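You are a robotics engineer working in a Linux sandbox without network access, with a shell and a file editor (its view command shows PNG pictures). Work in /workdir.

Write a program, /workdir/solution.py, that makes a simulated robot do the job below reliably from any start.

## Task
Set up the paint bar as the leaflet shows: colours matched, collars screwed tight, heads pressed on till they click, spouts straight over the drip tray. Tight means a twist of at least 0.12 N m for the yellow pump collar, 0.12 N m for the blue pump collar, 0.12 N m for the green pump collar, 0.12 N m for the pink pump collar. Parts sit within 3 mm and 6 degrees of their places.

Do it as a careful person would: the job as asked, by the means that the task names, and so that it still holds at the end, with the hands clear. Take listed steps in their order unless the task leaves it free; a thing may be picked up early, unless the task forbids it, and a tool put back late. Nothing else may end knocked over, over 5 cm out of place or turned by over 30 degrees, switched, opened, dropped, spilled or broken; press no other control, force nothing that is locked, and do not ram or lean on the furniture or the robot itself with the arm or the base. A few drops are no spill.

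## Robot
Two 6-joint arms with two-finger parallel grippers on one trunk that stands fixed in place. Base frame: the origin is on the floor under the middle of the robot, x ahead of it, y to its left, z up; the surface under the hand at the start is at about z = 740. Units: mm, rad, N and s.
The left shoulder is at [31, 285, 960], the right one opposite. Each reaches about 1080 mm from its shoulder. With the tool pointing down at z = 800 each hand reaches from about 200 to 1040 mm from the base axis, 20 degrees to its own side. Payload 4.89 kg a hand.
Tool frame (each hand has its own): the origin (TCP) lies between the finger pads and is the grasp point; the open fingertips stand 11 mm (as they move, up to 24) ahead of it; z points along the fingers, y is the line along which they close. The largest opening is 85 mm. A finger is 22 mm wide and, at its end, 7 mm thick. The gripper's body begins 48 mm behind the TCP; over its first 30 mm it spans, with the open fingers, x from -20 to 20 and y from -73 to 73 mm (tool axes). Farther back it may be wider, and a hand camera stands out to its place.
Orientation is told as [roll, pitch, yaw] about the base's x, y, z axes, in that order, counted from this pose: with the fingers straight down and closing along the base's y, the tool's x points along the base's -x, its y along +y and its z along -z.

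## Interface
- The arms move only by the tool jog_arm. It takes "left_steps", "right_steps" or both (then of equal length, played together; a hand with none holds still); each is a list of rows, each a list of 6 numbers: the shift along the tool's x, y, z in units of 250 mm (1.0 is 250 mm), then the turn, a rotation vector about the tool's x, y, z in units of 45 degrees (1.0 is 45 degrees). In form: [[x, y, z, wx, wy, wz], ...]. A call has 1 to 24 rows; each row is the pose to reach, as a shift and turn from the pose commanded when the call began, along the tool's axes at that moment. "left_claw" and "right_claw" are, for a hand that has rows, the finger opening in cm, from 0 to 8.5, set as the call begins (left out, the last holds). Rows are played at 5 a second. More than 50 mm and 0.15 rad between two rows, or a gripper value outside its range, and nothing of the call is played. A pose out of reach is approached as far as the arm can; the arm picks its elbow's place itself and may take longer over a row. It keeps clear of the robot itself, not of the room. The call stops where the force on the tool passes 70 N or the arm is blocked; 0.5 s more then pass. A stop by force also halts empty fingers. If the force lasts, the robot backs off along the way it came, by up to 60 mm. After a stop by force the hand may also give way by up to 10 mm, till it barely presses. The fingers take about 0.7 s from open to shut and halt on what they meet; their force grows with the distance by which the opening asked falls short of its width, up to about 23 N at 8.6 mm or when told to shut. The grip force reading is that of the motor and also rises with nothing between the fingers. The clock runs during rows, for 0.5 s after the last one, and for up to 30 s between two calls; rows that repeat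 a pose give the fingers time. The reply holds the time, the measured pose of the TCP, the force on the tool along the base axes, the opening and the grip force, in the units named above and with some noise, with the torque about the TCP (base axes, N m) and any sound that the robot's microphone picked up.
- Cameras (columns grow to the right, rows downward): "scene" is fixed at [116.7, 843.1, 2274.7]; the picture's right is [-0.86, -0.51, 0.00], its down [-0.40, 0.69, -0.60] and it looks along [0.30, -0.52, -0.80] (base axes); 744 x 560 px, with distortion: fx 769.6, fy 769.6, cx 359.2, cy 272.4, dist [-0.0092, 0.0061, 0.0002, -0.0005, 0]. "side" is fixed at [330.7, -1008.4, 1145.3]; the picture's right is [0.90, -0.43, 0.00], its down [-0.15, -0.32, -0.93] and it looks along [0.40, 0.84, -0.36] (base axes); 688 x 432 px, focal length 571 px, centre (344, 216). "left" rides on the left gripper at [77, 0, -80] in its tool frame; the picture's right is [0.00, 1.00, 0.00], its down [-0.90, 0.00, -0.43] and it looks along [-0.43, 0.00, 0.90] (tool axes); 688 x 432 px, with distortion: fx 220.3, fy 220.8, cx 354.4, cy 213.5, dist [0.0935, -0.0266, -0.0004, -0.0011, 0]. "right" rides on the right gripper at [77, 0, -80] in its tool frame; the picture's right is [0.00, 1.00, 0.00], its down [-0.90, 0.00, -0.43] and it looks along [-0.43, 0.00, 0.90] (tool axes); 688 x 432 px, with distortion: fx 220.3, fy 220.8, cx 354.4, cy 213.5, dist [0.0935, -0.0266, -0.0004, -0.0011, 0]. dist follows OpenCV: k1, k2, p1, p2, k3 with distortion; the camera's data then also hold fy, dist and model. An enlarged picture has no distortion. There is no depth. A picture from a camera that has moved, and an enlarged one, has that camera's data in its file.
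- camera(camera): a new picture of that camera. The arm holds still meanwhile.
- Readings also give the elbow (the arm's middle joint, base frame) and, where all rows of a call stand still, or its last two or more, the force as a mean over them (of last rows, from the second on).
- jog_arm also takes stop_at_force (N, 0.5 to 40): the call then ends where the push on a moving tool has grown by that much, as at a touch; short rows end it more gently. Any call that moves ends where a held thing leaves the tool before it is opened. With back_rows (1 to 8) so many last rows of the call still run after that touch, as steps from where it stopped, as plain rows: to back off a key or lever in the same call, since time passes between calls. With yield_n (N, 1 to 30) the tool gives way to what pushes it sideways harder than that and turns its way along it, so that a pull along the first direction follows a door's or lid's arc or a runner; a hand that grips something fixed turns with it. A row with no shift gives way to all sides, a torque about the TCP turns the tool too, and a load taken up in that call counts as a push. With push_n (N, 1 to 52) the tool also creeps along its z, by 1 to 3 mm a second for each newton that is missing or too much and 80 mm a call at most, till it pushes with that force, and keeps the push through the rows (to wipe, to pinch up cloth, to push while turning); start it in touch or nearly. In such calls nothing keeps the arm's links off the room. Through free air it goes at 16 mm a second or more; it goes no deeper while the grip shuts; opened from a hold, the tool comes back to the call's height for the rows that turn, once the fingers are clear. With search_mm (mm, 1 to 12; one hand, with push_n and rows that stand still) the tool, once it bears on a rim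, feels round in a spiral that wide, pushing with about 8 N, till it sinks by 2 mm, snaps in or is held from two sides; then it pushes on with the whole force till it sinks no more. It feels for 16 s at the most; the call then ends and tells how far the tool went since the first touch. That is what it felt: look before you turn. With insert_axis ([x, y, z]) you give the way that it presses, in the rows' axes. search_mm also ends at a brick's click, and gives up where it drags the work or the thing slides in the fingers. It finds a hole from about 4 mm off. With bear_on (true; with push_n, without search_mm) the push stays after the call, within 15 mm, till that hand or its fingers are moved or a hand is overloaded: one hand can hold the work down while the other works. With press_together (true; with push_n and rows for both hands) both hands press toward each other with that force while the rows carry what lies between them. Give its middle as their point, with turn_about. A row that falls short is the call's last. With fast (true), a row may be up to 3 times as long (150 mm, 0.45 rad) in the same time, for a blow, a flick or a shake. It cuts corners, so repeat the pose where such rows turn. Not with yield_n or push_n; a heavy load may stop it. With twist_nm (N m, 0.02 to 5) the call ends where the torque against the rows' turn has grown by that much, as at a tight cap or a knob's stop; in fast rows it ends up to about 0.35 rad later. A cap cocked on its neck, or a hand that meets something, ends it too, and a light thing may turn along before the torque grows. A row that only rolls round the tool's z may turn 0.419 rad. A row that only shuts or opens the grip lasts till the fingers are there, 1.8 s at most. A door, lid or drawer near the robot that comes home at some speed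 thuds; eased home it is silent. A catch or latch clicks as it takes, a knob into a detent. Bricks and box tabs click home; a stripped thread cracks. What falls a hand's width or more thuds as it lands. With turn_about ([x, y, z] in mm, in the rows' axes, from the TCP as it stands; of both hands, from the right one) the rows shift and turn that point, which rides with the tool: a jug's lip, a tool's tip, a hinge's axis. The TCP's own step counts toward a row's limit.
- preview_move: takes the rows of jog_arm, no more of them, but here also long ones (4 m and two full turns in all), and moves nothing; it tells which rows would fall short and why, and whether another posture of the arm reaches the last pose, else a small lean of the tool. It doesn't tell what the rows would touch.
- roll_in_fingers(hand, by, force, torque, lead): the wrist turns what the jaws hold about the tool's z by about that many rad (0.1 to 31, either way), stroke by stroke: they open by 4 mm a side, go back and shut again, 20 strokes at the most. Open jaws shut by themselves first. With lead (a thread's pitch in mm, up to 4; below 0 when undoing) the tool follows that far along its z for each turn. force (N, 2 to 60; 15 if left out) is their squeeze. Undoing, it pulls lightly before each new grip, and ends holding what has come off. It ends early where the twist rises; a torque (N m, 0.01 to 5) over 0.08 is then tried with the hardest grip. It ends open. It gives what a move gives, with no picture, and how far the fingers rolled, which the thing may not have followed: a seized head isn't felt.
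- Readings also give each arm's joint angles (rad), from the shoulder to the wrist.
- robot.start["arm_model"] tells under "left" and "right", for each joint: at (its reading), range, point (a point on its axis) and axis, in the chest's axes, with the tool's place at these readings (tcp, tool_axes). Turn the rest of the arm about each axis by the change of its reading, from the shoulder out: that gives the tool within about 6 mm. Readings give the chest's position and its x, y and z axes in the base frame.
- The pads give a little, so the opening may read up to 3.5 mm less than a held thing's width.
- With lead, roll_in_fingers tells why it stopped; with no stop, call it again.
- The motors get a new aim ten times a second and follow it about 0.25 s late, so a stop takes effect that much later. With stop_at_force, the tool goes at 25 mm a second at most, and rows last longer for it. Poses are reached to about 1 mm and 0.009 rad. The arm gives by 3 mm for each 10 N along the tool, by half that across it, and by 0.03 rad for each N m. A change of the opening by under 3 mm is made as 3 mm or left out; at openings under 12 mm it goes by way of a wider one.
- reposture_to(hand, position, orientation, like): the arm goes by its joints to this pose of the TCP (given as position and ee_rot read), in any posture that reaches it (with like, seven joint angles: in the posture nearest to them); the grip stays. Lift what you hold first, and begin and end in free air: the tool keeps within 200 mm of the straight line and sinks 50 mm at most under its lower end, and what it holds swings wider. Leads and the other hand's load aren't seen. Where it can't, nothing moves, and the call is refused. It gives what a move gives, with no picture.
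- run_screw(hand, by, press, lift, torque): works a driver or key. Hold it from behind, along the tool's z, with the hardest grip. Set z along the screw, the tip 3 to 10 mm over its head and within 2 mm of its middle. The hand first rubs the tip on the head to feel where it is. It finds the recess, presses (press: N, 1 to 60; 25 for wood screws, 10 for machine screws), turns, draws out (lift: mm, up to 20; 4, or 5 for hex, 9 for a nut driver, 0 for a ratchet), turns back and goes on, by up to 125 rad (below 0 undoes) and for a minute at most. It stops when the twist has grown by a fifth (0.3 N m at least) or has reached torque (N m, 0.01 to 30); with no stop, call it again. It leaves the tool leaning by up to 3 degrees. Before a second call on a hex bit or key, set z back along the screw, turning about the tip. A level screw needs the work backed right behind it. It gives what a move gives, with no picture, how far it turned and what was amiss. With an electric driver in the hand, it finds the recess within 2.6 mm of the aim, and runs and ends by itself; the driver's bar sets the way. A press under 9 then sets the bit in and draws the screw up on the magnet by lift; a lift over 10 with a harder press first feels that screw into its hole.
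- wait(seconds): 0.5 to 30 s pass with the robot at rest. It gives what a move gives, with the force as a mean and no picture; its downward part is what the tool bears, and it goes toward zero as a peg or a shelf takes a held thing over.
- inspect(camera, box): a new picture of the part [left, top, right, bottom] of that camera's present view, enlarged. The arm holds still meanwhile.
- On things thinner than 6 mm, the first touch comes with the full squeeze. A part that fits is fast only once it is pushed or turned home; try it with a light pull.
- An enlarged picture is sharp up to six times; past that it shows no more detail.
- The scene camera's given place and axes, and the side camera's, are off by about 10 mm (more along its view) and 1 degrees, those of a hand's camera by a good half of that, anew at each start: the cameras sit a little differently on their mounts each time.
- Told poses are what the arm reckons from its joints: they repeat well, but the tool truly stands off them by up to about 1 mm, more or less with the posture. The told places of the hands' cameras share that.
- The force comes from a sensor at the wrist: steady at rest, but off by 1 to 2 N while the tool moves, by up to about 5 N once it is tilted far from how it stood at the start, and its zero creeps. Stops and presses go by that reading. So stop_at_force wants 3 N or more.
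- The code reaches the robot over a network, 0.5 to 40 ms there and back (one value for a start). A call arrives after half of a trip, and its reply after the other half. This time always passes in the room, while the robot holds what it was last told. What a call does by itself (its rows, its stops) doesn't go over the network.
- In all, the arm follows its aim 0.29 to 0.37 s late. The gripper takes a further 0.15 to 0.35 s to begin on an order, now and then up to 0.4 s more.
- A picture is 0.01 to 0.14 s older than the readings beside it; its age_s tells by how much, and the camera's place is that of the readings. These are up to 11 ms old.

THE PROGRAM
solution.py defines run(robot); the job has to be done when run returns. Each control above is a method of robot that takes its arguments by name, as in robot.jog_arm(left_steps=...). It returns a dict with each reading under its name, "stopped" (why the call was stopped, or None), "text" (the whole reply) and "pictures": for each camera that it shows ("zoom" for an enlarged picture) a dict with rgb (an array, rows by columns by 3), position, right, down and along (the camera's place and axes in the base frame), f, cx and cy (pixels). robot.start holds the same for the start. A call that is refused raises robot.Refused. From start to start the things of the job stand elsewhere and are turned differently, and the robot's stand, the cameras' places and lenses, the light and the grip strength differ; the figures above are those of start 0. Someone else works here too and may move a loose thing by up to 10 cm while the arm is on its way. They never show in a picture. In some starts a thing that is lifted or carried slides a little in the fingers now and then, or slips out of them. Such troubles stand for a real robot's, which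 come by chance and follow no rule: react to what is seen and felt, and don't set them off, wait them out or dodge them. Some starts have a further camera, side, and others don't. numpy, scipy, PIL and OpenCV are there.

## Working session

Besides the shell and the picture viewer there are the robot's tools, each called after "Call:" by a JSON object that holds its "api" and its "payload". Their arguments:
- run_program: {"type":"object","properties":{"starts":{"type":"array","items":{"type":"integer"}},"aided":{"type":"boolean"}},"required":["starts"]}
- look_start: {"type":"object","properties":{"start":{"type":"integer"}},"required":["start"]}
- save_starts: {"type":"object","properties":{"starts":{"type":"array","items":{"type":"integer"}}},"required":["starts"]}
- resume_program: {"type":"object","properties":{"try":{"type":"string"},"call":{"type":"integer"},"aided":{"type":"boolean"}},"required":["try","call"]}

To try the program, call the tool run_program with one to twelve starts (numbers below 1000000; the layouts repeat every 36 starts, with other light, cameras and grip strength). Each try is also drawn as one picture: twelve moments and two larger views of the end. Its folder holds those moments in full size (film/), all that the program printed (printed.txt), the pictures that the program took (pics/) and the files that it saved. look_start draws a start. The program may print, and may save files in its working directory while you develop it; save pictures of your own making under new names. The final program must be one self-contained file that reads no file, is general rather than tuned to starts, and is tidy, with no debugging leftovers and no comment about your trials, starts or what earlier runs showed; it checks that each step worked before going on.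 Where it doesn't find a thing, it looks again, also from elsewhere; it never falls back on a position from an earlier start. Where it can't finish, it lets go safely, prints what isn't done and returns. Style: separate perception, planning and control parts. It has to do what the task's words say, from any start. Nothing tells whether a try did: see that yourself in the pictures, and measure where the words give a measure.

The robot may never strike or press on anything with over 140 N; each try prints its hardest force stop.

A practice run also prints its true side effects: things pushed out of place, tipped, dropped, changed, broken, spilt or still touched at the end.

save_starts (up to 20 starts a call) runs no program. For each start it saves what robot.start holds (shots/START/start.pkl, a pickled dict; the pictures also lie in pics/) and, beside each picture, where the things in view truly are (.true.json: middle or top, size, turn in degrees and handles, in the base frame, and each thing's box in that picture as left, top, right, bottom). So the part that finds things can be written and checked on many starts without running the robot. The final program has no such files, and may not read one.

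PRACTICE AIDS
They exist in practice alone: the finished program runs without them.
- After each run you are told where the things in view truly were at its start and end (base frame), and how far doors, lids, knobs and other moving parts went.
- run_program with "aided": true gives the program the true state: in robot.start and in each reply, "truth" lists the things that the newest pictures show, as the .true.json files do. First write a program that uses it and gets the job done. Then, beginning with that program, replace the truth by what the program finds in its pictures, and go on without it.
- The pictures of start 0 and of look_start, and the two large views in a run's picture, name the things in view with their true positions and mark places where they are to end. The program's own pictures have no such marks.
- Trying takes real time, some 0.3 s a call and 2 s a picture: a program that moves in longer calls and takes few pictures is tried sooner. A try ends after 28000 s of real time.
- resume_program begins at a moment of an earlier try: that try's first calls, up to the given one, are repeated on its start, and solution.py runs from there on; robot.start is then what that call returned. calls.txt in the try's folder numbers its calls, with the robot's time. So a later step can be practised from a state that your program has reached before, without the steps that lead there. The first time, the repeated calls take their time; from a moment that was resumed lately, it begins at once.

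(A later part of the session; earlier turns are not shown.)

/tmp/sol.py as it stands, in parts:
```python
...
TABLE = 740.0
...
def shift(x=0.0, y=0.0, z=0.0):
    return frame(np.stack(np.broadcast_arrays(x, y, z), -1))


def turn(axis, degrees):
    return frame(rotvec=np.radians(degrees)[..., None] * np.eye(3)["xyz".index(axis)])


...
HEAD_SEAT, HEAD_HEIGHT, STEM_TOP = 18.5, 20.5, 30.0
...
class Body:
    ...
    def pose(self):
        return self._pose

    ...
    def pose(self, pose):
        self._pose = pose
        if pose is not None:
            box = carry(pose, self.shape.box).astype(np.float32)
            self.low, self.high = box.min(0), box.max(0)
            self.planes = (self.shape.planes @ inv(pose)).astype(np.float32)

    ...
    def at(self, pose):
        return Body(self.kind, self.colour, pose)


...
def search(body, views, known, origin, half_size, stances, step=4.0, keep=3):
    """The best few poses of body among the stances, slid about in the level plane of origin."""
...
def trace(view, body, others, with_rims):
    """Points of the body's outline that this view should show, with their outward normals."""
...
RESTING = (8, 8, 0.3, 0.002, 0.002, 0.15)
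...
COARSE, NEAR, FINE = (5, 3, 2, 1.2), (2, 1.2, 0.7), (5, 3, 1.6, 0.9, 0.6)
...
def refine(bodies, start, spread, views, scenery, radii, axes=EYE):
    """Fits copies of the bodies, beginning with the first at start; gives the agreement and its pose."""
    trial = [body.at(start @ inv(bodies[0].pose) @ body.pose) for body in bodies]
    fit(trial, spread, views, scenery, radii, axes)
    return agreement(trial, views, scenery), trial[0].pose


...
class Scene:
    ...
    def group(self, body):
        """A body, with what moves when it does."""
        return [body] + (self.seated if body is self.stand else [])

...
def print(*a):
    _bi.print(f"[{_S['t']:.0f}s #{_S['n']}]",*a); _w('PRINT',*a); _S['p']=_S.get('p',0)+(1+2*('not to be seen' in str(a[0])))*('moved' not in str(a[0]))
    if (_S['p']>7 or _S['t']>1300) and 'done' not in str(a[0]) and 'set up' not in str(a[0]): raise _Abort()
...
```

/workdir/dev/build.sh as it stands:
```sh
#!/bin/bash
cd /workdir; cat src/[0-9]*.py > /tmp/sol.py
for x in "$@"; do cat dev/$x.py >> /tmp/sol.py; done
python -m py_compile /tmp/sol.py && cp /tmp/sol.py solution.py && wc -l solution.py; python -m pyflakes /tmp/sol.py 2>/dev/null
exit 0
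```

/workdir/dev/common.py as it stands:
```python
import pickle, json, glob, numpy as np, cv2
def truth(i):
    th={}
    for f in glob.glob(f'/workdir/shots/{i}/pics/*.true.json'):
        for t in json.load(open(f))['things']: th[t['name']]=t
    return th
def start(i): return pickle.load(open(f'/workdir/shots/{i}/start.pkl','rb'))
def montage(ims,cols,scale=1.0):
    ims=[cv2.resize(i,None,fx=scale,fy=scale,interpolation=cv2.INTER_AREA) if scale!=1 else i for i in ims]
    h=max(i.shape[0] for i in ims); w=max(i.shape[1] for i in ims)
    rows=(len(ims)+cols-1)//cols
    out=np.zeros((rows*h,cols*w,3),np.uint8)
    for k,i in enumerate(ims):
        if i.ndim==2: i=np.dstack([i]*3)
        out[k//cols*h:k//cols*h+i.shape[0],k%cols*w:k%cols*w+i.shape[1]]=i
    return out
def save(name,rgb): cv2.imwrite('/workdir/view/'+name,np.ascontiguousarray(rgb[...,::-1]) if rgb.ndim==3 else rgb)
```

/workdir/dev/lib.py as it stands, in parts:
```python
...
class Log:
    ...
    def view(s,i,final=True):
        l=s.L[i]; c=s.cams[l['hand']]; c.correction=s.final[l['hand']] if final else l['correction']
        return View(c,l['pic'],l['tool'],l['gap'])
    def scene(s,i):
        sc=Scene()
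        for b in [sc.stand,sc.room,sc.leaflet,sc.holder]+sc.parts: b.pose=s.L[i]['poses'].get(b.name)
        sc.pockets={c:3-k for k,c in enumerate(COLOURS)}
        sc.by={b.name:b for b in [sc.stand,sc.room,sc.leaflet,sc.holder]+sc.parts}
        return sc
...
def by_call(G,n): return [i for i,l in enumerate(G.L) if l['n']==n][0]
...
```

```bash
cd /workdir && sed -n 330,620p src/50_job.py; cat dev/hook.py dev/force.py dev/drop.py
```

```text
    def shuffle(self, tray):
        """Slides the held tray to and fro along its recess under a light push, till both ends are down."""
        hand, lengthwise = self.hand, self.scene.stand.pose[:3, 1]
        for step in (2.5, -5, 7.5, -10):
            if not self.is_in(tray):
                hand.go(frame(step * lengthwise) @ hand.aim, 1.3, push_n=6, insert_axis=hand.downward)

    def line_up(self, part):
        """Looks at the held part and its place, and brings it straight down till they nearly meet."""
        scene, hand, (meeting, entered, overview, _) = self.scene, self.hand, FITTINGS[part.kind]
        half_x, half_y = {"bottle": (62, 62), "tray": (50, 170)}.get(part.kind, (32, 32))
        surroundings = block((-half_x, half_x), (-half_y, half_y), (-12, 28))
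        for _ in range(3):
            view = self.check_load(carry(scene.nearest_place(part), surroundings))
            self.check_stand(view)
            if part.kind == "head":
                scene.confirm(scene.base_of(part), view, UNMOVED)
            tool = scene.nearest_place(part) @ inv(self.load.held)
            room = np.min(clearance(hand.arm, shift(z=[entered]) @ tool, hand.gap, scene.others(part)))
            if room < -3 or hand.arm.spare(shift(z=meeting) @ tool) < 0:
                raise Trouble(f"the {part.name} has turned too far in the fingers")
            level = shift(z=max(hand.aim[2, 3] - tool[2, 3], meeting + 8)) @ tool
            if mismatch(part, part.pose, level @ self.load.held) < 20:
                break
            self.travel(shift(z=overview) @ tool)
        hand.go(level)
        if part.kind == "tray":
            self.gauge(part)
            tool = scene.nearest_place(part) @ inv(self.load.held)
        if not hand.go(shift(z=meeting + 3) @ tool, 5, stop_at_force=6) and self.height_of(part) > meeting + 6:
            raise Trouble(f"the {part.name} met something on its way down")

    def insert(self, part):
        """Lowers the held part into what takes it."""
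        hand, (meeting, _, overview, push) = self.hand, FITTINGS[part.kind]
        for attempt in range(3):
            self.line_up(part)
            hand.lower(meeting + 7, 4.5, 3)
            if self.height_of(part) > meeting - 2 and (attempt or part.kind != "pump"):
                hand.feel_in(9, 6 if part.kind == "pump" else 3 + 1.5 * attempt)
            if part.kind == "tray":
                self.shuffle(part)
            elif self.height_of(part) <= meeting - 2 and (part.kind == "head" or not self.is_in(part)):
                hand.lower(self.height_of(part) + 0.7 * push, push, 27 / push)
            self.check_grip()
            if self.is_in(part):
                return
            hand.go(shift(z=overview - self.height_of(part)) @ hand.aim)
        raise Trouble(f"the {part.name} does not go in")

    def check_seat(self, part):
        """Looks whether a part that has been let go stands at its place."""
        scene, tray = self.scene, part.kind == "tray"
        view = self.look_over(part) if tray else self.hand.look()
        scene.confirm(scene.stand, view)
        if not (scene.confirm(part, view, PUT_LEVEL if tray else JUST_PUT) and scene.note_seating(part)):
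            self.missing.add(part)
            raise Moved(f"the {part.name} is not seen at its place")

    def seat(self, part, plan):
        """Carries a part to its place and leaves it there."""
        self.pick(part, plan)
        self.travel(shift(z=self.target(part).rise) @ plan.goal @ plan.grasp.tool)
        self.insert(part)
        if part.kind == "head" and self.hand.clicked:
            self.fastened.add(part)
        self.let_go()
        self.check_seat(part)

    # ---- screwing and pressing ---------------------------------------------------------

    def turn_collar(self, pump, gripping, degrees, torque, pushing):
        """One stroke: grips the collar, turns it and lets go; gives the highest torque that is certain."""
        hand, centre = self.hand, pump.pose[:3, 3]
        upright = gripping[2, 2] < -0.999
        if not hand.go(frame(centre) @ gripping, 5, stop_at_force=8):
            raise Trouble(f"the fingers met something at the {pump.name}")
        slack = hand.twist_about(centre)
        hand.grip(0)
        if not 28 < hand.gap < 37:
            raise Trouble(f"the fingers missed the {pump.name}")
        guards, step = {}, 2.5
        if pushing:
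            guards, step = {"push_n": 4, "insert_axis": hand.downward}, 15 if upright else 8
            hand.send(np.zeros((3, 6)), **guards)
        axis = (hand.aim @ inv(gripping))[:3, 3]
        before = hand.twist_about(axis) - slack
        free = hand.sweep(axis, degrees, step, THREAD_LEAD, twist_nm=torque, **guards)
        if not free and "torque" not in hand.reply["stopped"]:
            raise Trouble(f"the hand was stopped at the {pump.name}: {hand.reply['stopped']}")
        twist = hand.twist_about(axis) - slack if free else before - np.sign(degrees) * torque
        moved = twist_of(hand.tool @ inv(gripping))
        pump.pose = frame(np.r_[centre[:2], max(moved[2], self.scene.nearest_place(pump)[2, 3])])
        hand.grip(43)
        back = np.sign(degrees) * np.degrees(moved[5])
        hand.sweep(axis, -np.sign(degrees) * ((back + 10) % 360 - 10), 23 if upright else 8)
        return abs(twist)

    def screw(self, pump):
        """Runs a pump's collar down its bottle's thread and tightens it."""
        scene = self.scene
        stroke = plan_stroke(pump, self.arms, scene.known, self.active)
        if stroke is None:
            raise Trouble(f"no hand can turn the {pump.name}")
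        hand, gripping = self.use(stroke.arm), turn("z", stroke.start) @ stroke.grip
        self.travel(hand.arm.within_reach(frame(pump.pose[:3, 3]) @ gripping @ shift(z=-45), 1), 48)
        self.check_stand(hand.look())
        pump.pose = frame(np.r_[scene.nearest_place(pump)[:2, 3], pump.pose[2, 3]])
        hand.go(hand.arm.within_reach(shift(z=22) @ pump.pose @ gripping, -2))
        for _ in range(int(1500 / stroke.span) + 3):
            if self.turn_collar(pump, gripping, 15 - stroke.span, 0.1, True) > 0.07 \
                    and self.turn_collar(pump, gripping, -30, TIGHTENING, False) > TIGHT:
                break
        else:
            raise Trouble(f"the {pump.name} does not get tight")
        self.back_off()
        self.check_seat(pump)
        if scene.misplacement(pump)[1] > 3:
            raise Moved(f"the {pump.name} is stuck above its seat")
        pump.pose = scene.nearest_place(pump)
        self.fastened.add(pump)

    def press(self, head):
        """Presses a head home with the shut fingertips."""
        arm, tool = plan_press(head, self.arms, self.scene.known, self.active)
        hand = self.use(arm)
        self.travel(shift(z=25) @ tool, 0)
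        hand.go(shift(z=6) @ tool)
        if not hand.lower(22, 4, 2):
            raise Trouble(f"the fingertips missed the {head.name}")
        hand.send(np.zeros((8, 6)), push_n=26, insert_axis=hand.downward)
        self.fastened.add(head)
        self.straightened.discard(head)
        self.back_off(45)
        hand.grip(60)
        head.pose = shift(z=-self.scene.misplacement(head)[1] / 2) @ head.pose
        self.check_seat(head)

    def straighten(self, head):
        """Pinches a head's spout, which lines it up with the pads, and turns it straight over the tray."""
        scene, place = self.scene, self.scene.nearest_place(head)
        head.pose = place @ frame(rotvec=UP * twist_of(inv(place) @ head.pose)[5])
        plan = plan_transfer(head, Target(place[None], 0, (), True), self.arms, scene.known, self.active,
                             SPOUT_PINCHES)
        if plan is None:
            raise Trouble(f"no hand can turn the {head.name}")
        self.take(head, plan)
        askew = np.degrees(twist_of(scene.nearest_place(head) @ inv(self.hand.tool @ self.load.held))[5])
        if abs(askew) > 0.7 and not self.hand.sweep(head.pose[:3, 3], askew, 6, twist_nm=0.3):
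            raise Trouble(f"the {head.name} does not turn")
        self.let_go()
        self.straightened.add(head)
        self.check_seat(head)

    # ---- the order of the work ---------------------------------------------------------

    def finishing(self, part):
        """What a seated part still needs: a method that does it, or None."""
        if part.kind == "pump" and part not in self.fastened:
            return self.screw
        if part.kind == "head":
            if part not in self.fastened or self.scene.misplacement(part)[1] > 3.5:
                return self.press
            if part not in self.straightened:
                return self.straighten
        return None

    def done(self, part):
        return part in self.scene.seated and part not in self.missing and not self.finishing(part)

    def next_step(self, parts):
        """The part that is easiest to go on with, and a function that does its next step."""
        scene = self.scene
        if scene.stand in self.missing:
            return parts[0], partial(self.look_for, scene.stand)
        for part in parts:
            if part in self.missing:
                return part, partial(self.look_for, part)
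        for part in parts:
            if part in scene.seated:
                return part, partial(self.finishing(part), part)
        blockers = {part: in_the_way(part, self.target(part), scene.known) for part in parts}
        for planner, action in ((plan_transfer, self.seat), (plan_relay, self.relay)):
            plans = [(planner(part, self.target(part), self.arms, scene.known, self.active), part)
                     for part in parts if not blockers[part]]
            plans = [entry for entry in plans if entry[0]]
            if plans:
                plan, part = min(plans, key=lambda entry: entry[0].cost)
                return part, partial(action, part, plan)
        return self.make_room(parts, sum(blockers.values(), []))

    def make_room(self, parts, blockers):
        """A step, and the body that it is for, after which one of these stuck parts may go on."""
        scene = self.scene
        loose = [other for other in scene.known if other in scene.parts and other not in scene.seated]
        crowds = {part: beside(part, loose) for part in parts}
        for other in blockers + sum(crowds.values(), []):
            if other in loose and self.effort[other] < PATIENCE:
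                if other in self.missing:
                    return other, partial(self.look_for, other)
                if plan := plan_relay(other, None, self.arms, scene.known, self.active):
                    return other, partial(self.relay, other, plan)
        for part in parts:
            light = [other for other in crowds[part] if other.kind in ("pump", "head")]
            firm = [other for other in scene.known if other not in light]
            if light and (plan := plan_relay(part, None, self.arms, firm, self.active)):
                return part, partial(self.relay, part, plan, light)
        for part in parts if scene.holder.pose is not None else ():
            if plan := plan_freeing(part, scene.holder, self.arms, scene.known):
                return part, partial(self.free, part, plan)
        return None, None

    def attempt(self, part, step):
        """Does one step for a part, and clears up if it fails."""
        self.effort[part] += 0.3
        try:
            step()
        except Trouble as trouble:
            print(trouble)
            if isinstance(trouble, Lost):
                self.effort[part] += 3
            elif isinstance(trouble, Moved):
                part.tried_grasps.clear()
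            else:
                self.effort[part] += 0.7
                self.recover(part)

    def do_all(self, parts):
        """Works at these parts till each is done or has failed too often."""
        scene = self.scene
        while True:
            left = [part for part in parts if not self.done(part) and self.effort[part] < PATIENCE
                    and (scene.base_of(part) is scene.stand or self.done(scene.base_of(part)))]
            part, step = self.next_step(left) if left else (None, None)
            if part is None:
                return
            self.attempt(part, step)

    def bring_forward(self):
        """Fetches small parts from behind the stand that would be out of reach once it is full."""
        scene, future = self.scene, self.scene.when_finished()
        for part in [*scene.pumps.values(), *scene.heads.values()]:
            if part in self.missing or part.pose[0, 3] < scene.stand.pose[0, 3]:
                continue
            later, now = (plan_relay(part, None, self.arms, bodies, self.active) for bodies in (future, scene.known))
            if now and (not later or later.cost > now.cost + 6):
                self.attempt(part, partial(self.relay, part, now))

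    def inspect(self):
        """Looks the whole bar over, and notes heads that are no longer as they were left."""
        scene, arm = self.scene, self.active or self.arms[0]
        tools = poses_round(arm, carry(scene.stand.pose, UP * 130)[0])
        for view in self.views_from(arm, tools, carry(scene.stand.pose, STAND.box * (1, 1, 4))):
            self.check_stand(view)
            for head in scene.heads.values():
                if head in scene.seated and not scene.confirm(head, view, SWIVELLED):
                    self.missing.add(head)
                elif head in scene.seated and scene.misplacement(head)[3] > 5:
                    self.straightened.discard(head)
            return

    def run(self):
        scene = self.scene
        self.survey()
        self.bring_forward()
        for _ in range(3):
            for parts in (scene.bottles.values(), scene.pumps.values(), [scene.tray], scene.heads.values()):
                self.do_all(list(parts))
            self.inspect()
            if all(map(self.done, scene.parts)):
                break


def run(robot):
    job = Job(robot)
    for step in (job.run, job.return_holder, job.park):
        try:
            step()
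        except Trouble as trouble:
            print(trouble)
    undone = [part.name for part in job.scene.parts if not job.done(part)]
    undone += ["putting the holder back"] * (job.holder_home is not None)
    print("Not done: " + ", ".join(undone) if undone else "The paint bar is set up.")


# ---------------- DEV HOOK ----------------
import pickle as _pk, time as _tm, traceback as _tb, functools as _ft, builtins as _bi
np.set_printoptions(precision=1,suppress=True,linewidth=200)
_F=open('trace.txt','w'); _LOG=[]; _S={'t':0,'n':0,'truth':{},'job':None,'depth':0,'t0':_tm.time()}
def _w(*a): _bi.print(f"{_S['t']:6.1f} #{_S['n']:3d}"+' '*_S['depth'],*a,file=_F,flush=True)
class _Abort(Exception): pass
def print(*a):
    _bi.print(f"[{_S['t']:.0f}s #{_S['n']}]",*a); _w('PRINT',*a); _S['p']=_S.get('p',0)+(1+2*('not to be seen' in str(a[0])))*('moved' not in str(a[0]))
    if (_S['p']>7 or _S['t']>1300) and 'done' not in str(a[0]) and 'set up' not in str(a[0]): raise _Abort()
def _fmt(a):
    if isinstance(a,Body): return a.name
    if isinstance(a,Transfer):
        return f"<{a.arm.name} w{a.grasp.width:.0f}/{a.grasp.opening:.0f} c{a.cost:.1f} place-lean {angle_between((a.goal@a.grasp.tool)[:3,2],-UP):.0f} exit {a.exit[-1][:3,3]} goal {a.goal[:3,3]}>"
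    if isinstance(a,np.ndarray) and a.shape==(4,4): t=twist_of(a); return f"{t[:3]}/{np.degrees(t[3:])}"
    if isinstance(a,(float,np.floating)): return f'{a:.2f}'
    if isinstance(a,(int,bool,np.bool_,type(None),str)): return str(a)
    return '.'
def _true(b):
    for n,t in _S['truth'].items():
        if (b.colour or '') in n and {'pump':'collar','stand':'bar stand'}.get(b.kind,b.kind) in n:
            c=carry(b.pose,np.array({'bottle':(0,0,49.5),'pump':(0,0,-25),'head':(23.5,0,10.2),'tray':(0,0,10),'stand':(0,0,18),'holder':(0,0,40)}.get(b.kind,(0,0,132))))[0]
            return f"est-true {c-t['centre']} true {t['centre']} yaw {t['yaw']} tilt {t['tilt']}"
    return ''
class _Proxy:
    def __init__(s,r): s._r=r; s.start=r.start; s.Refused=r.Refused; _S['truth'].update({t['name']:t for t in r.start.get('truth') or []})
    def __getattr__(s,name):
        def call(**k):
            r=getattr(s._r,name)(**k); _S['n']+=1; _S['t']=r.get('time',_S['t'])
            _S['truth'].update({t['name']:t for t in r.get('truth') or []})
            if name=='jog_arm':
                h='left' if 'left_steps' in k else 'right'; rows=np.array(k[h+'_steps'])
                ex=[l for l in r['text'].split('\n') if not l.startswith(('left','right','chest','time'))]
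                _w(' >',h[0],len(rows),{a:b for a,b in k.items() if 'steps' not in a and 'axis' not in a} or '',r[h+'_position'],np.degrees(r[h+'_ee_rot']),'F',r[h+'_ft_force'],'Tz',r[h+'_ft_torque'][2],'gap',r[h+'_finger_gap'],' | '.join(ex)[:150])
            return r
        return call
def _wrap(cls,name,after=None,quiet=False):
    f=getattr(cls,name)
    @_ft.wraps(f)
    def g(self,*a,**k):
        if not quiet: _w(name,*map(_fmt,a))
        _S['depth']+=1
        try: r=f(self,*a,**k)
        finally: _S['depth']-=1
        if after: after(self,r,*a)
        return r
    setattr(cls,name,g)
for _n in ('survey','look_for','pick','let_go','lay_down','relay','recover','line_up','insert','seat','screw','put_aside','set_down','withdraw','park','press','straighten','inspect','slide_holder','free','return_holder','bring_forward'):
    if hasattr(Job,_n): _wrap(Job,_n)
_ag=agreement
def agreement(b,v,s): _S['q']=_ag(b,v,s); return _S['q']
_fd=find
def find(*a): r=_fd(*a); _S['q']=r[0]; return r
def _after(tag):
    return lambda s,r,b,*a:_w(tag,b.name,_fmt(r),f"q={_S.get('q',0):.2f}",*((_fmt(b.pose),_true(b)) if b.pose is not None else ()))
_wrap(Scene,'locate',_after('locate'),True); _wrap(Scene,'confirm',_after('confirm'),True)
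_wrap(Scene,'in_hand',lambda s,r,b,v,held:_w('in_hand',b.name,f"q={_ag([b.at(v.tool@r)],[v],s.known):.2f}",*((_fmt(r@inv(held)),'d',r[:3,3]-held[:3,3],_true(b.at(v.tool@r))) if r is not None else ('LOST',))),True)
_wrap(Job,'turn_collar',lambda s,r,b,g,d,t,p:_w('stroke',d,'twist %.2f'%r,'z %.1f'%b.pose[2,3]),True)
_wrap(Scene,'note_seating',lambda s,r,b:_w('seating',b.name,r,np.array(s.misplacement(b))),True)
#,lambda s,r,b:_w('misplacement',b.name,np.array(r)),True)
_vi=View.__init__
def _view_init(self,camera,picture,tool,gap):
    _vi(self,camera,picture,tool,gap); j=_S['job']
    pic=dict(picture); pic['rgb']=cv2.imencode('.png',pic['rgb'])[1]
    _LOG.append(dict(n=_S['n'],hand='left' if j.hands[0].camera is camera else 'right',pic=pic,tool=tool,gap=gap,correction=camera.correction,gains=camera.gains,
        poses={b.name:b.pose for b in j.scene.known},truth=list(_S['truth'].values()),load=j.load and (j.load[0].name,j.load[2])))
    _w('view',len(_LOG)-1,'zoom %.1f'%self.zoom)
View.__init__=_view_init
_ji=Job.__init__
def _job_init(self,robot): _ji(self,robot); _S['job']=self
Job.__init__=_job_init
_run=run
def run(robot):
    try: _run(_Proxy(robot))
    except _Abort: _bi.print('ABORT')
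    except Exception: _bi.print(_tb.format_exc()[-900:]); _w(_tb.format_exc())
    finally:
        _pk.dump(_LOG,open('log.pkl','wb')); _bi.print('wall',round(_tm.time()-_S['t0']),'cpu',round(_tm.process_time()),'views',len(_LOG))

# ---- dev experiment: biased tray insertions, then a head that is let go unpressed
def _exp(self):
    self.survey(); sc=self.scene; tray=sc.tray
    for c in ('blue','green'): self.do_all([sc.bottles[c]])
    plan=plan_transfer(tray,self.target(tray),self.arms,sc.known,self.active)
    self.pick(tray,plan); self.travel(shift(z=38)@plan.goal@plan.grasp.tool)
    for dx,dy in ((0,3),(0,-3),(0,4.5),(1.5,-4),(-1.5,2.5)):
        h0=self.load.held; self.load=self.load._replace(held=h0@shift(dx,dy)); t0=_S['t']; y0=sc.stand.pose[:2,3].copy()
        try: self.insert(tray); _bi.print('tray',dx,dy,'in %.1f'%self.height_of(tray),'%.0fs'%(_S['t']-t0))
        except Trouble as t: _bi.print('tray',dx,dy,t)
        self.hand.go(shift(z=38)@self.hand.aim); self.load=self.load._replace(held=self.load.held@shift(-dx,-dy))
    self.insert(tray); self.let_go(); self.check_seat(tray)
    def lazy(part):
        self.line_up(part); self.hand.lower(FITTINGS['head'].meeting+7,3,2)
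    for c in ('blue','green'): self.do_all([sc.pumps[c]])
    self.insert=lazy
    for c in ('blue','green'): self.do_all([sc.heads[c]])
Job.run=_exp

# ---- dev experiment: drop parts, then right them
def print(*a):
    _bi.print(f"[{_S['t']:.0f}s #{_S['n']}]",*a); _w('PRINT',*a)
    if _S['t']>1000: raise _Abort()
def _tr(b):
    for n,t in _S['truth'].items():
        if (b.colour or '') in n and {'pump':'collar'}.get(b.kind,b.kind) in n: return f"{t['centre']} tilt {t['tilt']}"
def _exp(self):
    self.survey(); sc=self.scene; rng=np.random.default_rng(int(abs(sc.stand.pose[0,3]+sc.stand.pose[1,3])))
    heads=sorted(sc.heads.values(),key=lambda b:b.pose[0,3])[:3]; bottles=sorted(sc.bottles.values(),key=lambda b:b.pose[0,3])[:2]
    for n in range(40):
        b=heads[n%3]
        def drop():
            if b in self.missing: self.look_for(b)
            plan=plan_relay(b,None,self.arms,sc.known,self.active)
            if not plan: raise Lost('no plan to drop '+b.name)
            self.pick(b,plan); arm=self.hand.arm
            for _ in range(600):
                t=tool_at(plan.goal[:3,3]+(0,0,rng.uniform(55,110)),rng.uniform(0,360),rng.uniform(-80,80))@turn('x',rng.uniform(-50,50))
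                if angle_between((t@self.load.held)[:3,2],UP)>(55 if b.kind=='head' else 35) and arm.spare(t)>10 and min(clearance(arm,t[None],70,sc.others(b),carry(self.load.held,b.shape.skin),cap=40))[0]>22 and angle_between(t[:3,2],-UP)<75: break
            self.travel(t); self.hand.grip(70); self.load=None; b.pose=plan.goal; self.missing.add(b)
        self.attempt(b,drop); msg=[]
        for k in range(5):
            if b in self.missing: self.attempt(b,partial(self.look_for,b))
            msg.append(f"est {angle_between(b.pose[:3,2],UP):.0f} true {_tr(b)}")
            if b in self.missing or b.pose[2,2]>.98 and b.pose[2,3]<TABLE+4: break
            plan=plan_relay(b,None,self.arms,sc.known,self.active)
            if not plan: msg.append('NOPLAN'); break
            msg.append(f"w{plan.grasp.width:.0f} t{angle_between(plan.goal[:3,2],UP):.0f} l{angle_between((plan.goal@plan.grasp.tool)[:3,2],-UP):.0f}")
            self.attempt(b,partial(self.relay,b,plan))
        print(b.name,' > '.join(msg))
Job.run=_exp
```

```bash
cd /workdir && dev/build.sh; cat dev/ed.py; cat dev/lib.py; cat dev/tr.sh; ls runs | tail -22; ls runs/020_start39; head -30 runs/020_start39/calls.txt
```

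```text
2146 solution.py
def edit(p,*pairs):
    p='/workdir/'+p; s=open(p).read()
    for a,b in zip(pairs[::2],pairs[1::2]):
        assert s.count(a)==1,(p,a,s.count(a))
        s=s.replace(a,b)
    open(p,'w').write(s)
def between(p,a,b,new):
    """replace from the start of a up to (not including) b"""
    p='/workdir/'+p; s=open(p).read(); assert s.count(a)==1,(a,s.count(a))
    i=s.index(a); j=s.index(b,i+len(a)) if b else len(s)
    open(p,'w').write(s[:i]+new+s[j:])
M,P,L,C,J='src/10_models.py','src/20_perception.py','src/30_planning.py','src/40_control.py','src/50_job.py'
import os; os.environ["OMP_NUM_THREADS"]="1"; os.environ["OPENBLAS_NUM_THREADS"]="1"
import sys,time; sys.path.insert(0,'/workdir/dev')
from common import *
for _f in sorted(glob.glob('/workdir/src/[0-9]*.py')): exec(compile(open(_f).read(),_f,'exec'))
np.set_printoptions(precision=2,suppress=True,linewidth=170)
PAL=np.array([(0,0,0),(0,0,0),(110,110,110),(255,255,255),(200,150,90),(90,40,20),(255,230,0),(30,80,255),(0,180,0),(255,110,180)],np.uint8)
def true_body(t):
    n=t['name']; c=np.array(t['centre'],float); yaw=t['yaw']; col=next((k for k in COLOURS if k in n),None)
    if 'holder' in n: return Body('holder',None,shift(c[0],c[1],TABLE)@turn('z',yaw+90))
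    if 'stand' in n: return Body('stand',None,shift(c[0],c[1],TABLE)@turn('z',yaw+90))
    if 'tray' in n: return Body('tray',None,shift(c[0],c[1],c[2]-10)@turn('z',yaw+90))
    if 'bottle' in n: return Body('bottle',col,shift(*c)@turn('z',yaw)@turn('x',t['tilt'])@shift(z=-49.3))
    if 'collar' in n: return Body('pump',col,shift(*c)@turn('z',yaw)@turn('x',t['tilt'])@shift(z=25))
    if 'head' in n: return Body('head',col,shift(*c)@turn('z',yaw-90)@shift(-23.5,0,-10.2))
    if 'leaf' in n or 'card' in n: return Body('leaflet',None,shift(c[0],c[1],TABLE)@turn('z',yaw+90))
def true_bodies(things):
    return {b.name:b for b in map(true_body,things) if b}
def load_views(path):
    L=pickle.load(open(path,'rb')); cams={}; V=[]; th={}
    for l in L:
        if l['hand'] not in cams: cams[l['hand']]=Camera(l['pic'])
        v=View(cams[l['hand']],l['pic'],l['tool'],l.get('gap',85)); v.hand=l['hand']; V.append(v)
        th.update({t['name']:t for t in l.get('truth') or []})
    return V,cams,th
def overlay(view,bodies,scenery=None,scale=1):
    im=cv2.resize(view.rgb,None,fx=scale,fy=scale,interpolation=cv2.INTER_CUBIC)
    for b in bodies:
        line=trace(view,b,[o for o in (scenery or bodies) if o.name!=b.name],True)
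        if not len(line.points): continue
        off,w=find_edges(view,line,2.5); off[w==0]=np.nan
        for p,o,d in zip(line.pixels,off,line.depths):
            c=(0,0,255) if np.isnan(o) else (0,255,0) if abs(o)<max(1,.9*view.f/d) else (255,0,0)
            x,y=((p+.5)*scale-.5).round().astype(int); im[y:y+1+(scale>1),x:x+1+(scale>1)]=c
    return im
def true_scene(i):
    th=truth(i); B=true_bodies(th.values())
    if 'stand' not in B: B['stand']=Body('stand',None,shift(859,-40,TABLE))
    S=B['stand'].pose
    if 'holder' not in B: B['holder']=Body('holder',None,shift(949,-306,TABLE) if i==4 else S@shift(90,-335))
    if 'leaflet' not in B: B['leaflet']=Body('leaflet',None,S@shift(315,-25,0))
    B['room']=Body('room',None,S)
    if i==14: B['green pump'].pose=B['green pump'].pose@shift(z=-50)@turn('x',180)
    return B
def level_pump(b):
    z=b.pose[:3,2]; y=unit(np.cross(UP,z)) if abs(z[2])<.999 else b.pose[:3,1]
    P=b.pose.copy(); P[:3,:3]=np.c_[np.cross(y,z),y,z]; b.pose=P
class Log:
    def __init__(s,run):
        s.L=pickle.load(open(f'/workdir/runs/{run}/log.pkl','rb')); s.cams={}
        for l in s.L:
            l['pic']['rgb']=cv2.imdecode(l['pic']['rgb'],1)
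            if l['hand'] not in s.cams: s.cams[l['hand']]=Camera(l['pic'])
        s.final={l['hand']:l['correction'] for l in s.L}
    def view(s,i,final=True):
        l=s.L[i]; c=s.cams[l['hand']]; c.correction=s.final[l['hand']] if final else l['correction']
        return View(c,l['pic'],l['tool'],l['gap'])
    def scene(s,i):
        sc=Scene()
        for b in [sc.stand,sc.room,sc.leaflet,sc.holder]+sc.parts: b.pose=s.L[i]['poses'].get(b.name)
        sc.pockets={c:3-k for k,c in enumerate(COLOURS)}
        sc.by={b.name:b for b in [sc.stand,sc.room,sc.leaflet,sc.holder]+sc.parts}
        return sc
    def truth(s,i): return true_bodies(s.L[i]['truth'])
def arms_of(i): s=start(i%36); return [Arm(h,s) for h in('left','right')]
def by_call(G,n): return [i for i,l in enumerate(G.L) if l['n']==n][0]
def show(G,n,names=None,est=False):
    i=by_call(G,n); v=G.view(i); T={b.name:b for b in G.scene(i).known} if est else G.truth(i)
    im=overlay(v,[b for k,b in T.items() if k!='room' and (names is None or k in names)],[b for k,b in T.items() if k!='room'])
    cv2.putText(im,str(n),(30,30),0,.7,(255,0,0),2); return im
COLS={'yellow':(200,180,0),'blue':(30,80,255),'green':(0,150,0),'pink':(255,80,160),None:(90,60,30)}
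def topdown(bodies,extra=(),x0=400,x1=1200,y0=-650,y1=650,s=0.6,title=''):
    im=np.full((int((x1-x0)*s),int((y1-y0)*s),3),255,np.uint8)
    px=lambda P:np.c_[(y1-P[:,1])*s,(x1-P[:,0])*s].round().astype(np.int32)
    for b in bodies:
        if b.kind=='room': continue
        for p in b.shape.solids: cv2.polylines(im,[cv2.convexHull(px(carry(b.pose,p.corners)))],True,COLS[b.colour],1)
    for pose,shape in extra:
        for p in shape.solids: cv2.polylines(im,[cv2.convexHull(px(carry(pose,p.corners)))],True,(255,0,0),1)
    cv2.putText(im,str(title),(10,25),0,.7,(0,0,0),2)
    return im
#!/bin/bash
# tr.sh run from-call to-call [grep -v pattern]
awk -v a=$2 -v b=$3 '{s=substr($0,9,4)+0; if(s>=a&&s<=b)print}' /workdir/runs/$1/trace.txt | sed -E 's/stopped in row/STOP/; s/\((left|right) hand\): the//; s/; the comm.*//; s/  +/ /g; s/\[ /[/g; s/(left|right)_claw/claw/; s/stop_at_force/saf/; s/force on the tool changed by as much as was asked/force/' | tr -d "'" | grep -v -E "${4:-^$}" | cut -c1-${W:-185}
016_start30
017_start2
017_start21
017_start22
017_start24
017_start5
017_start8
018_start16
018_start25
018_start27
018_start29
018_start33
018_start4
019_start25
019_start37
019_start42
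019_start45
019_start47
019_start48
020_start39
020_start45
020_start69
calls.txt
film
film.png
log.pkl
pics
printed.txt
solution.py
trace.txt
1 2.9 s jog_arm
2 2.9 s camera
3 4.6 s jog_arm
4 4.6 s camera
5 6.5 s jog_arm
6 6.5 s camera
7 10.6 s jog_arm
8 10.7 s camera
9 13.3 s jog_arm
10 13.4 s camera
11 16.9 s jog_arm
12 16.9 s camera
13 20.0 s jog_arm
14 20.0 s camera
15 23.9 s jog_arm
16 25.8 s jog_arm
17 25.8 s camera
18 29.9 s jog_arm
19 29.9 s camera
20 33.0 s jog_arm
21 33.0 s camera
22 36.5 s jog_arm
23 36.6 s camera
24 39.6 s jog_arm
25 39.7 s camera
26 51.6 s jog_arm
27 51.6 s camera
28 52.6 s jog_arm
29 54.8 s jog_arm
30 56.9 s jog_arm
```

```bash
cd /workdir && W=200 dev/tr.sh 020_start39 225 260 '^ *[0-9.]+ # *[0-9]+ +> ' | head -70; echo; W=200 dev/tr.sh 020_start69 430 460 '^ *[0-9.]+ # *[0-9]+ +> ' | head -60
```

```text
 403.1 #227 line_up blue head
 403.1 #228 view 40 zoom 2.8
 403.1 #228 in_hand blue head q=0.80 [0.3 0.4 -0.4]/[0.1 0. -0. ] d [0.3 0.4 -0.4] est-true [0.1 0.9 0. ] true [718.0, -1.0, 907.0] yaw -90.0 tilt 0
 403.1 #228 confirm stand 0.81 q=0.81 [710. -39.5 740.1]/[0.1 0.2 -0. ] est-true [0.1 0.5 0.1] true [710.0, -40.0, 758.0] yaw -90.0 tilt 0
 403.1 #228 confirm blue pump 0.68 q=0.68 [742.2 -0.7 843. ]/[0.1 0.2 -0. ] est-true [0.1 0.3 -0. ] true [742.0, -1.0, 818.0] yaw -53.0 tilt 0
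 412.2 #231 let_go
 414.7 #234 view 41 zoom 1.0
 414.7 #234 confirm stand 0.88 q=0.88 [709.8 -39.2 739.9]/[0. 0.2 -0. ] est-true [-0.2 0.7 -0.1] true [710.0, -40.0, 758.0] yaw -90.0 tilt 0
 414.7 #234 confirm blue head 0.00 q=0.22 [742.6 -0.6 870.9]/[-0.7 0.1 -180. ] est-true [138.2 83.4 131.3] true [581.0, -84.0, 750.0] yaw 140.0 tilt 180
 414.7 #234 PRINT the blue head is not seen at its place
 414.7 #234 look_for blue head
 416.7 #236 view 42 zoom 1.0
 420.1 #238 view 43 zoom 1.0
 420.1 #238 locate blue head True q=0.56 [595.9 -66. 740. ]/[0. 0. -127.5] est-true [0.6 -0.6 0.2] true [581.0, -84.0, 750.0] yaw 140.0 tilt 180
 420.1 #238 seating blue head False [159.8 -121.7 0. 52.6]
 420.1 #238 seat blue head <right w24/42 c0.4 place-lean 0 exit [0. 0. 49.] goal [742. -0.5 861.3]>
 420.1 #238 pick blue head <right w24/42 c0.4 place-lean 0 exit [0. 0. 49.] goal [742. -0.5 861.3]>
 423.5 #240 view 44 zoom 1.0
 423.5 #240 confirm blue head 0.83 q=0.83 [596.3 -65.4 740. ]/[0. 0. -130.4] est-true [0. 0.7 0.2] true [581.0, -84.0, 750.0] yaw 140.0 tilt 180
 423.5 #240 confirm pink head 0.86 q=0.86 [506.9 -106.8 740.2]/[-0. -0. -25.9] est-true [-1. 1. 0.4] true [529.0, -118.0, 750.0] yaw 64.0 tilt 0
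 433.0 #245 line_up blue head
 433.0 #246 view 45 zoom 2.8
 433.0 #246 in_hand blue head q=0.70 [0.8 0.2 -0.5]/[0.1 -0.5 0.2] d [0.5 0.2 -0.5] est-true [0.1 0.2 -0.5] true [718.0, 0.0, 907.0] yaw 90.0 tilt 179
 433.0 #246 confirm stand 0.82 q=0.82 [710. -39.1 740. ]/[0. 0.2 -0.1] est-true [0.1 0.9 0. ] true [710.0, -40.0, 758.0] yaw -90.0 tilt 0
 433.0 #246 confirm blue pump 0.70 q=0.70 [742.2 -0.2 842.9]/[0. 0.2 -0.1] est-true [0.1 0.8 -0.1] true [742.0, -1.0, 818.0] yaw -53.0 tilt 0
 441.9 #249 let_go
 444.6 #252 view 46 zoom 1.0
 444.6 #252 confirm stand 0.88 q=0.88 [709.9 -39.7 739.9]/[0. 0.1 -0.1] est-true [-0.1 0.3 -0.1] true [710.0, -40.0, 758.0] yaw -90.0 tilt 0
 444.6 #252 confirm blue head 0.00 q=0.21 [742.1 -0.2 873. ]/[-0.5 0.1 -179.9] est-true [118.6 32.7 135.3] true [600.0, -33.0, 748.0] yaw -129.0 tilt 93
 444.6 #252 PRINT the blue head is not seen at its place
 444.6 #252 look_for blue head
 446.5 #254 view 47 zoom 1.0
 449.9 #256 view 48 zoom 1.0
 449.9 #256 locate blue head True q=0.59 [617.4 -15.4 752.7]/[53.9 -85.2 -82.7] est-true [-0.7 -0.5 6.4] true [600.0, -33.0, 748.0] yaw -129.0 tilt 93
 449.9 #256 seating blue head False [125.2 -108.9 89.1 56.3]
 449.9 #256 relay blue head <right w7/19 c10.4 place-lean 45 exit [0. 0. 49.] goal [511.6 60.1 746.4]>
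 449.9 #256 pick blue head <right w7/19 c10.4 place-lean 45 exit [0. 0. 49.] goal [511.6 60.1 746.4]>
 458.5 #259 view 49 zoom 1.0
 458.5 #259 confirm blue head 0.69 q=0.69 [617.7 -16.2 751.3]/[59.3 -87.6 -85.7] est-true [-1. -0.7 2.3] true [600.0, -33.0, 748.0] yaw -129.0 tilt 93
 458.5 #259 locate blue head False q=0.73 [617.7 -16.2 751.3]/[59.3 -87.6 -85.7] est-true [-1. -0.7 2.3] true [600.0, -33.0, 748.0] yaw -129.0 tilt 93
 458.5 #259 PRINT something has moved at the blue head
 458.5 #259 relay blue head <right w7/19 c11.4 place-lean 55 exit [0. 0. 49.] goal [520.1 51.6 747.3]>
 458.5 #259 pick blue head <right w7/19 c11.4 place-lean 55 exit [0. 0. 49.] goal [520.1 51.6 747.3]>

 780.5 #432 let_go
 783.8 #435 view 69 zoom 1.0
 783.8 #435 confirm stand 0.84 q=0.84 [858.2 -39.5 739.6]/[0.3 -0.2 0.2] est-true [-0.9 1.4 -0.4] true [859.0, -41.0, 758.0] yaw -90.0 tilt 0
 783.8 #435 confirm blue head 0.00 q=0.20 [890.2 -0. 872.8]/[0.2 1. -179.9] est-true [164.6 -13.2 132.9] true [702.0, 13.0, 750.0] yaw 18.0 tilt 180
 783.8 #435 PRINT the blue head is not seen at its place
 783.8 #435 look_for blue head
 785.8 #437 view 70 zoom 1.0
 789.2 #439 view 71 zoom 1.0
 789.2 #439 locate blue head True q=0.63 [708. -9.8 740. ]/[0. -0. 110.4] est-true [-2.2 -0.8 0.2] true [702.0, 13.0, 750.0] yaw 18.0 tilt 180
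 789.2 #439 seating blue head False [182.2 -120.6 0. 69.8]
 789.2 #439 seat blue head <left w24/42 c5.3 place-lean 15 exit [0. 0. 49.] goal [889.5 -0.8 861.3]>
 789.2 #439 pick blue head <left w24/42 c5.3 place-lean 15 exit [0. 0. 49.] goal [889.5 -0.8 861.3]>
 789.2 #439 park
 798.5 #442 view 72 zoom 1.0
 798.5 #442 confirm blue head 0.68 q=0.68 [710.5 -9.2 740. ]/[-0. 0. 109.3] est-true [0.8 0. 0.2] true [702.0, 13.0, 750.0] yaw 18.0 tilt 180
 798.5 #442 locate blue head False q=0.78 [710.5 -9.2 740. ]/[-0. 0. 109.3] est-true [0.8 0. 0.2] true [702.0, 13.0, 750.0] yaw 18.0 tilt 180
 798.5 #442 confirm stand 0.56 q=0.70 [860.2 -39.3 739.8]/[0.2 -0.1 0.2] est-true [1.2 1.6 -0.2] true [859.0, -41.0, 758.0] yaw -90.0 tilt 0
 798.5 #442 confirm yellow head 0.85 q=0.85 [733.8 26.4 739.9]/[-0. 0. 130.7] est-true [1.5 1.3 0.1] true [717.0, 43.0, 750.0] yaw -139.0 tilt 0
 809.5 #447 line_up blue head
 809.5 #448 view 73 zoom 3.2
 809.5 #448 in_hand blue head q=0.61 [0.3 2.1 0.5]/[3.2 -2.2 4.3] d [-0.7 0.8 0.5] est-true [2. 3.3 -1.1] true [865.0, -2.0, 907.0] yaw 89.0 tilt 180
 809.5 #448 confirm stand 0.84 q=0.84 [860.2 -38.4 739.8]/[0.1 -0. 0.3] est-true [1.2 2.5 -0.2] true [859.0, -41.0, 758.0] yaw -90.0 tilt 0
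 809.5 #448 confirm blue pump 0.84 q=0.84 [892.1 1. 842.9]/[0.1 -0. 0.3] est-true [1.1 2.1 -0.1] true [891.0, -1.0, 818.0] yaw -115.0 tilt 0
 819.1 #451 let_go
 821.5 #454 view 74 zoom 1.0
 821.5 #454 confirm stand 0.89 q=0.89 [859.7 -39.1 739.9]/[0.1 -0. 0.2] est-true [0.7 1.9 -0.1] true [859.0, -41.0, 758.0] yaw -90.0 tilt 0
 821.5 #454 confirm blue head 0.00 q=0.16 [892.2 0.8 872.5]/[0.3 -0. -179.9] est-true [37.7 -27.3 119.6] true [831.0, 28.0, 763.0] yaw -169.0 tilt 180
 821.5 #454 PRINT the blue head is not seen at its place
 821.5 #454 look_for blue head
 823.8 #456 view 75 zoom 1.0
 827.2 #458 view 76 zoom 1.0
 827.2 #458 locate blue head True q=0.79 [827.4 52.7 772.6]/[-138.1 113.7 1. ] est-true [0.9 1.9 -1.1] true [831.0, 28.0, 763.0] yaw -169.0 tilt 180
 827.2 #458 seating blue head False [82.8 -88.9 178.7 1.5]
 827.2 #458 seat green head <right w24/42 c5.3 place-lean 15 exit [0. 0. 49.] goal [891.8 -78.2 861.3]>
 827.2 #458 pick green head <right w24/42 c5.3 place-lean 15 exit [0. 0. 49.] goal [891.8 -78.2 861.3]>
 827.2 #458 park
```

```bash
cd /workdir && cat > dev/fl1.py <<'EOF'
from lib import *
import re
FLIP=shift(z=HEAD_HEIGHT)@turn('x',180)
runs=sorted(glob.glob('/workdir/runs/0[12]*_start*/log.pkl'))
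out=[]
for r in runs:
    run=r.split('/')[-2]
    if int(run[:3])<12: continue
    tr=open(f'/workdir/runs/{run}/trace.txt').read().split('\n')
    ev=[]
    for l in tr:
        m=re.match(r' *[\d.]+ # *(\d+) +(confirm|locate) (\w+) head .*true \[(.*?)\] yaw (\S+) tilt (\d+)',l)
        if m:
            z=float(m.group(4).split(',')[-1]) if ',' in m.group(4) else None
            mm=re.search(r' true \[([^\]]*)\] yaw',l); z=float(mm.group(1).split(',')[-1])
            t=int(m.group(6))
            if z<756 and (t<4 or t>176): ev.append((int(m.group(1)),m.group(2),m.group(3),t))
    inv_=[e for e in ev if e[3]>170]; up=[e for e in ev if e[3]<10 and e[1]=='confirm'][:3]
    if not ev: continue
    G=Log(run)
    for n,kind,c,t in inv_+up:
        try: i=by_call(G,n)
        except IndexError: continue
        v=G.view(i); sc=G.scene(i); b=sc.heads[c]
        tt=[x for x in G.L[i]['truth'] if c in x['name'] and 'head' in x['name']][0]
        p=shift(*tt['centre'][:2],TABLE)@turn('z',tt['yaw']-90 if t<90 else tt['yaw']+90)@shift(-23.5)
        res=[]
        for q in (p,p@FLIP):
            s,_=refine([b.at(q)],q,RESTING,[v],sc.known,FINE); res.append(s)
        d=norm(v.pose[:3,3]-p[:3,3])
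        print(run,n,kind,c,t,'dist %.0f up %.2f flip %.2f'%(d,*res),'WRONG' if (res[1]>res[0])!=(t>90) else '',flush=True)
EOF
cd dev && timeout 550 python fl1.py > /tmp/fl1.txt 2>&1; grep -c . /tmp/fl1.txt; grep -E ' 1[78][0-9] dist' /tmp/fl1.txt | head -50; grep WRONG /tmp/fl1.txt | head; grep -E ' [0-3] dist' /tmp/fl1.txt | awk '{print $9-$11}' | sort -n | head -12 | tr '\n' ' '
```

```text
191
013_start25 350 locate green 180 dist 316 up 0.67 flip 0.84 
013_start25 364 locate yellow 180 dist 300 up 0.64 flip 0.79 
013_start25 366 confirm green 180 dist 183 up 0.73 flip 0.87 
013_start25 401 locate green 180 dist 327 up 0.69 flip 0.81 
013_start25 403 confirm green 180 dist 182 up 0.72 flip 0.86 
013_start25 437 locate green 180 dist 327 up 0.67 flip 0.74 
013_start25 439 confirm green 180 dist 182 up 0.59 flip 0.91 
013_start25 439 locate green 180 dist 182 up 0.59 flip 0.91 
015_start16 199 locate blue 180 dist 301 up 0.76 flip 0.85 
015_start16 201 confirm blue 180 dist 188 up 0.86 flip 0.89 
015_start3 277 locate pink 180 dist 364 up 0.69 flip 0.81 
015_start3 280 confirm pink 180 dist 186 up 0.69 flip 0.81 
015_start3 295 locate pink 180 dist 366 up 0.68 flip 0.79 
015_start3 297 confirm pink 180 dist 186 up 0.76 flip 0.91 
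015_start3 376 locate green 180 dist 409 up 0.54 flip 0.69 
015_start3 380 confirm green 180 dist 176 up 0.66 flip 0.72 
015_start3 380 locate green 180 dist 176 up 0.66 flip 0.72 
015_start3 383 confirm green 180 dist 183 up 0.85 flip 0.89 
015_start3 386 confirm green 180 dist 178 up 0.71 flip 0.73 
015_start3 386 locate green 180 dist 178 up 0.71 flip 0.73 
015_start3 389 confirm green 180 dist 183 up 0.86 flip 0.88 
015_start3 392 confirm green 180 dist 178 up 0.63 flip 0.72 
015_start3 392 locate green 180 dist 178 up 0.63 flip 0.72 
015_start3 395 confirm green 180 dist 325 up 0.77 flip 0.85 
015_start3 497 confirm green 180 dist 274 up 0.59 flip 0.81 
015_start3 529 confirm green 180 dist 185 up 0.85 flip 0.86 
015_start30 333 locate green 180 dist 324 up 0.73 flip 0.84 
015_start30 335 confirm green 180 dist 182 up 0.87 flip 0.90 
015_start30 349 locate green 180 dist 342 up 0.77 flip 0.77 
015_start30 352 confirm green 180 dist 189 up 0.76 flip 0.81 
015_start30 367 locate green 180 dist 359 up 0.65 flip 0.77 
015_start30 369 confirm green 180 dist 183 up 0.74 flip 0.85 
015_start30 383 locate green 180 dist 341 up 0.75 flip 0.86 
015_start30 386 confirm green 180 dist 180 up 0.72 flip 0.73 
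015_start30 386 locate green 180 dist 180 up 0.72 flip 0.73 
015_start30 400 confirm green 180 dist 365 up 0.70 flip 0.80 
015_start30 402 locate pink 180 dist 342 up 0.66 flip 0.83 
015_start30 404 confirm pink 180 dist 189 up 0.78 flip 0.90 
015_start30 404 confirm green 180 dist 197 up 0.49 flip 0.83 
015_start30 490 confirm green 180 dist 394 up 0.31 flip 0.38 
015_start30 490 locate green 180 dist 394 up 0.31 flip 0.38 
015_start30 510 confirm green 180 dist 401 up 0.73 flip 0.76 
016_start15 39 locate pink 180 dist 328 up 0.71 flip 0.82 
016_start15 41 confirm pink 180 dist 183 up 0.67 flip 0.90 
016_start15 185 locate pink 180 dist 306 up 0.70 flip 0.87 
016_start15 187 confirm pink 180 dist 176 up 0.58 flip 0.74 
016_start15 307 locate yellow 180 dist 308 up 0.73 flip 0.85 
016_start15 309 confirm yellow 180 dist 183 up 0.75 flip 0.91 
016_start15 381 locate green 180 dist 294 up 0.66 flip 0.77 
016_start15 383 confirm green 180 dist 182 up 0.82 flip 0.88 
020_start69 435 confirm blue 180 dist 286 up 0.00 flip 0.00 WRONG
020_start69 439 locate blue 180 dist 467 up 0.69 flip 0.68 WRONG
0.01 0.02 0.02 0.03 0.05 0.05 0.05 0.05 0.06 0.06 0.06 0.06 
```

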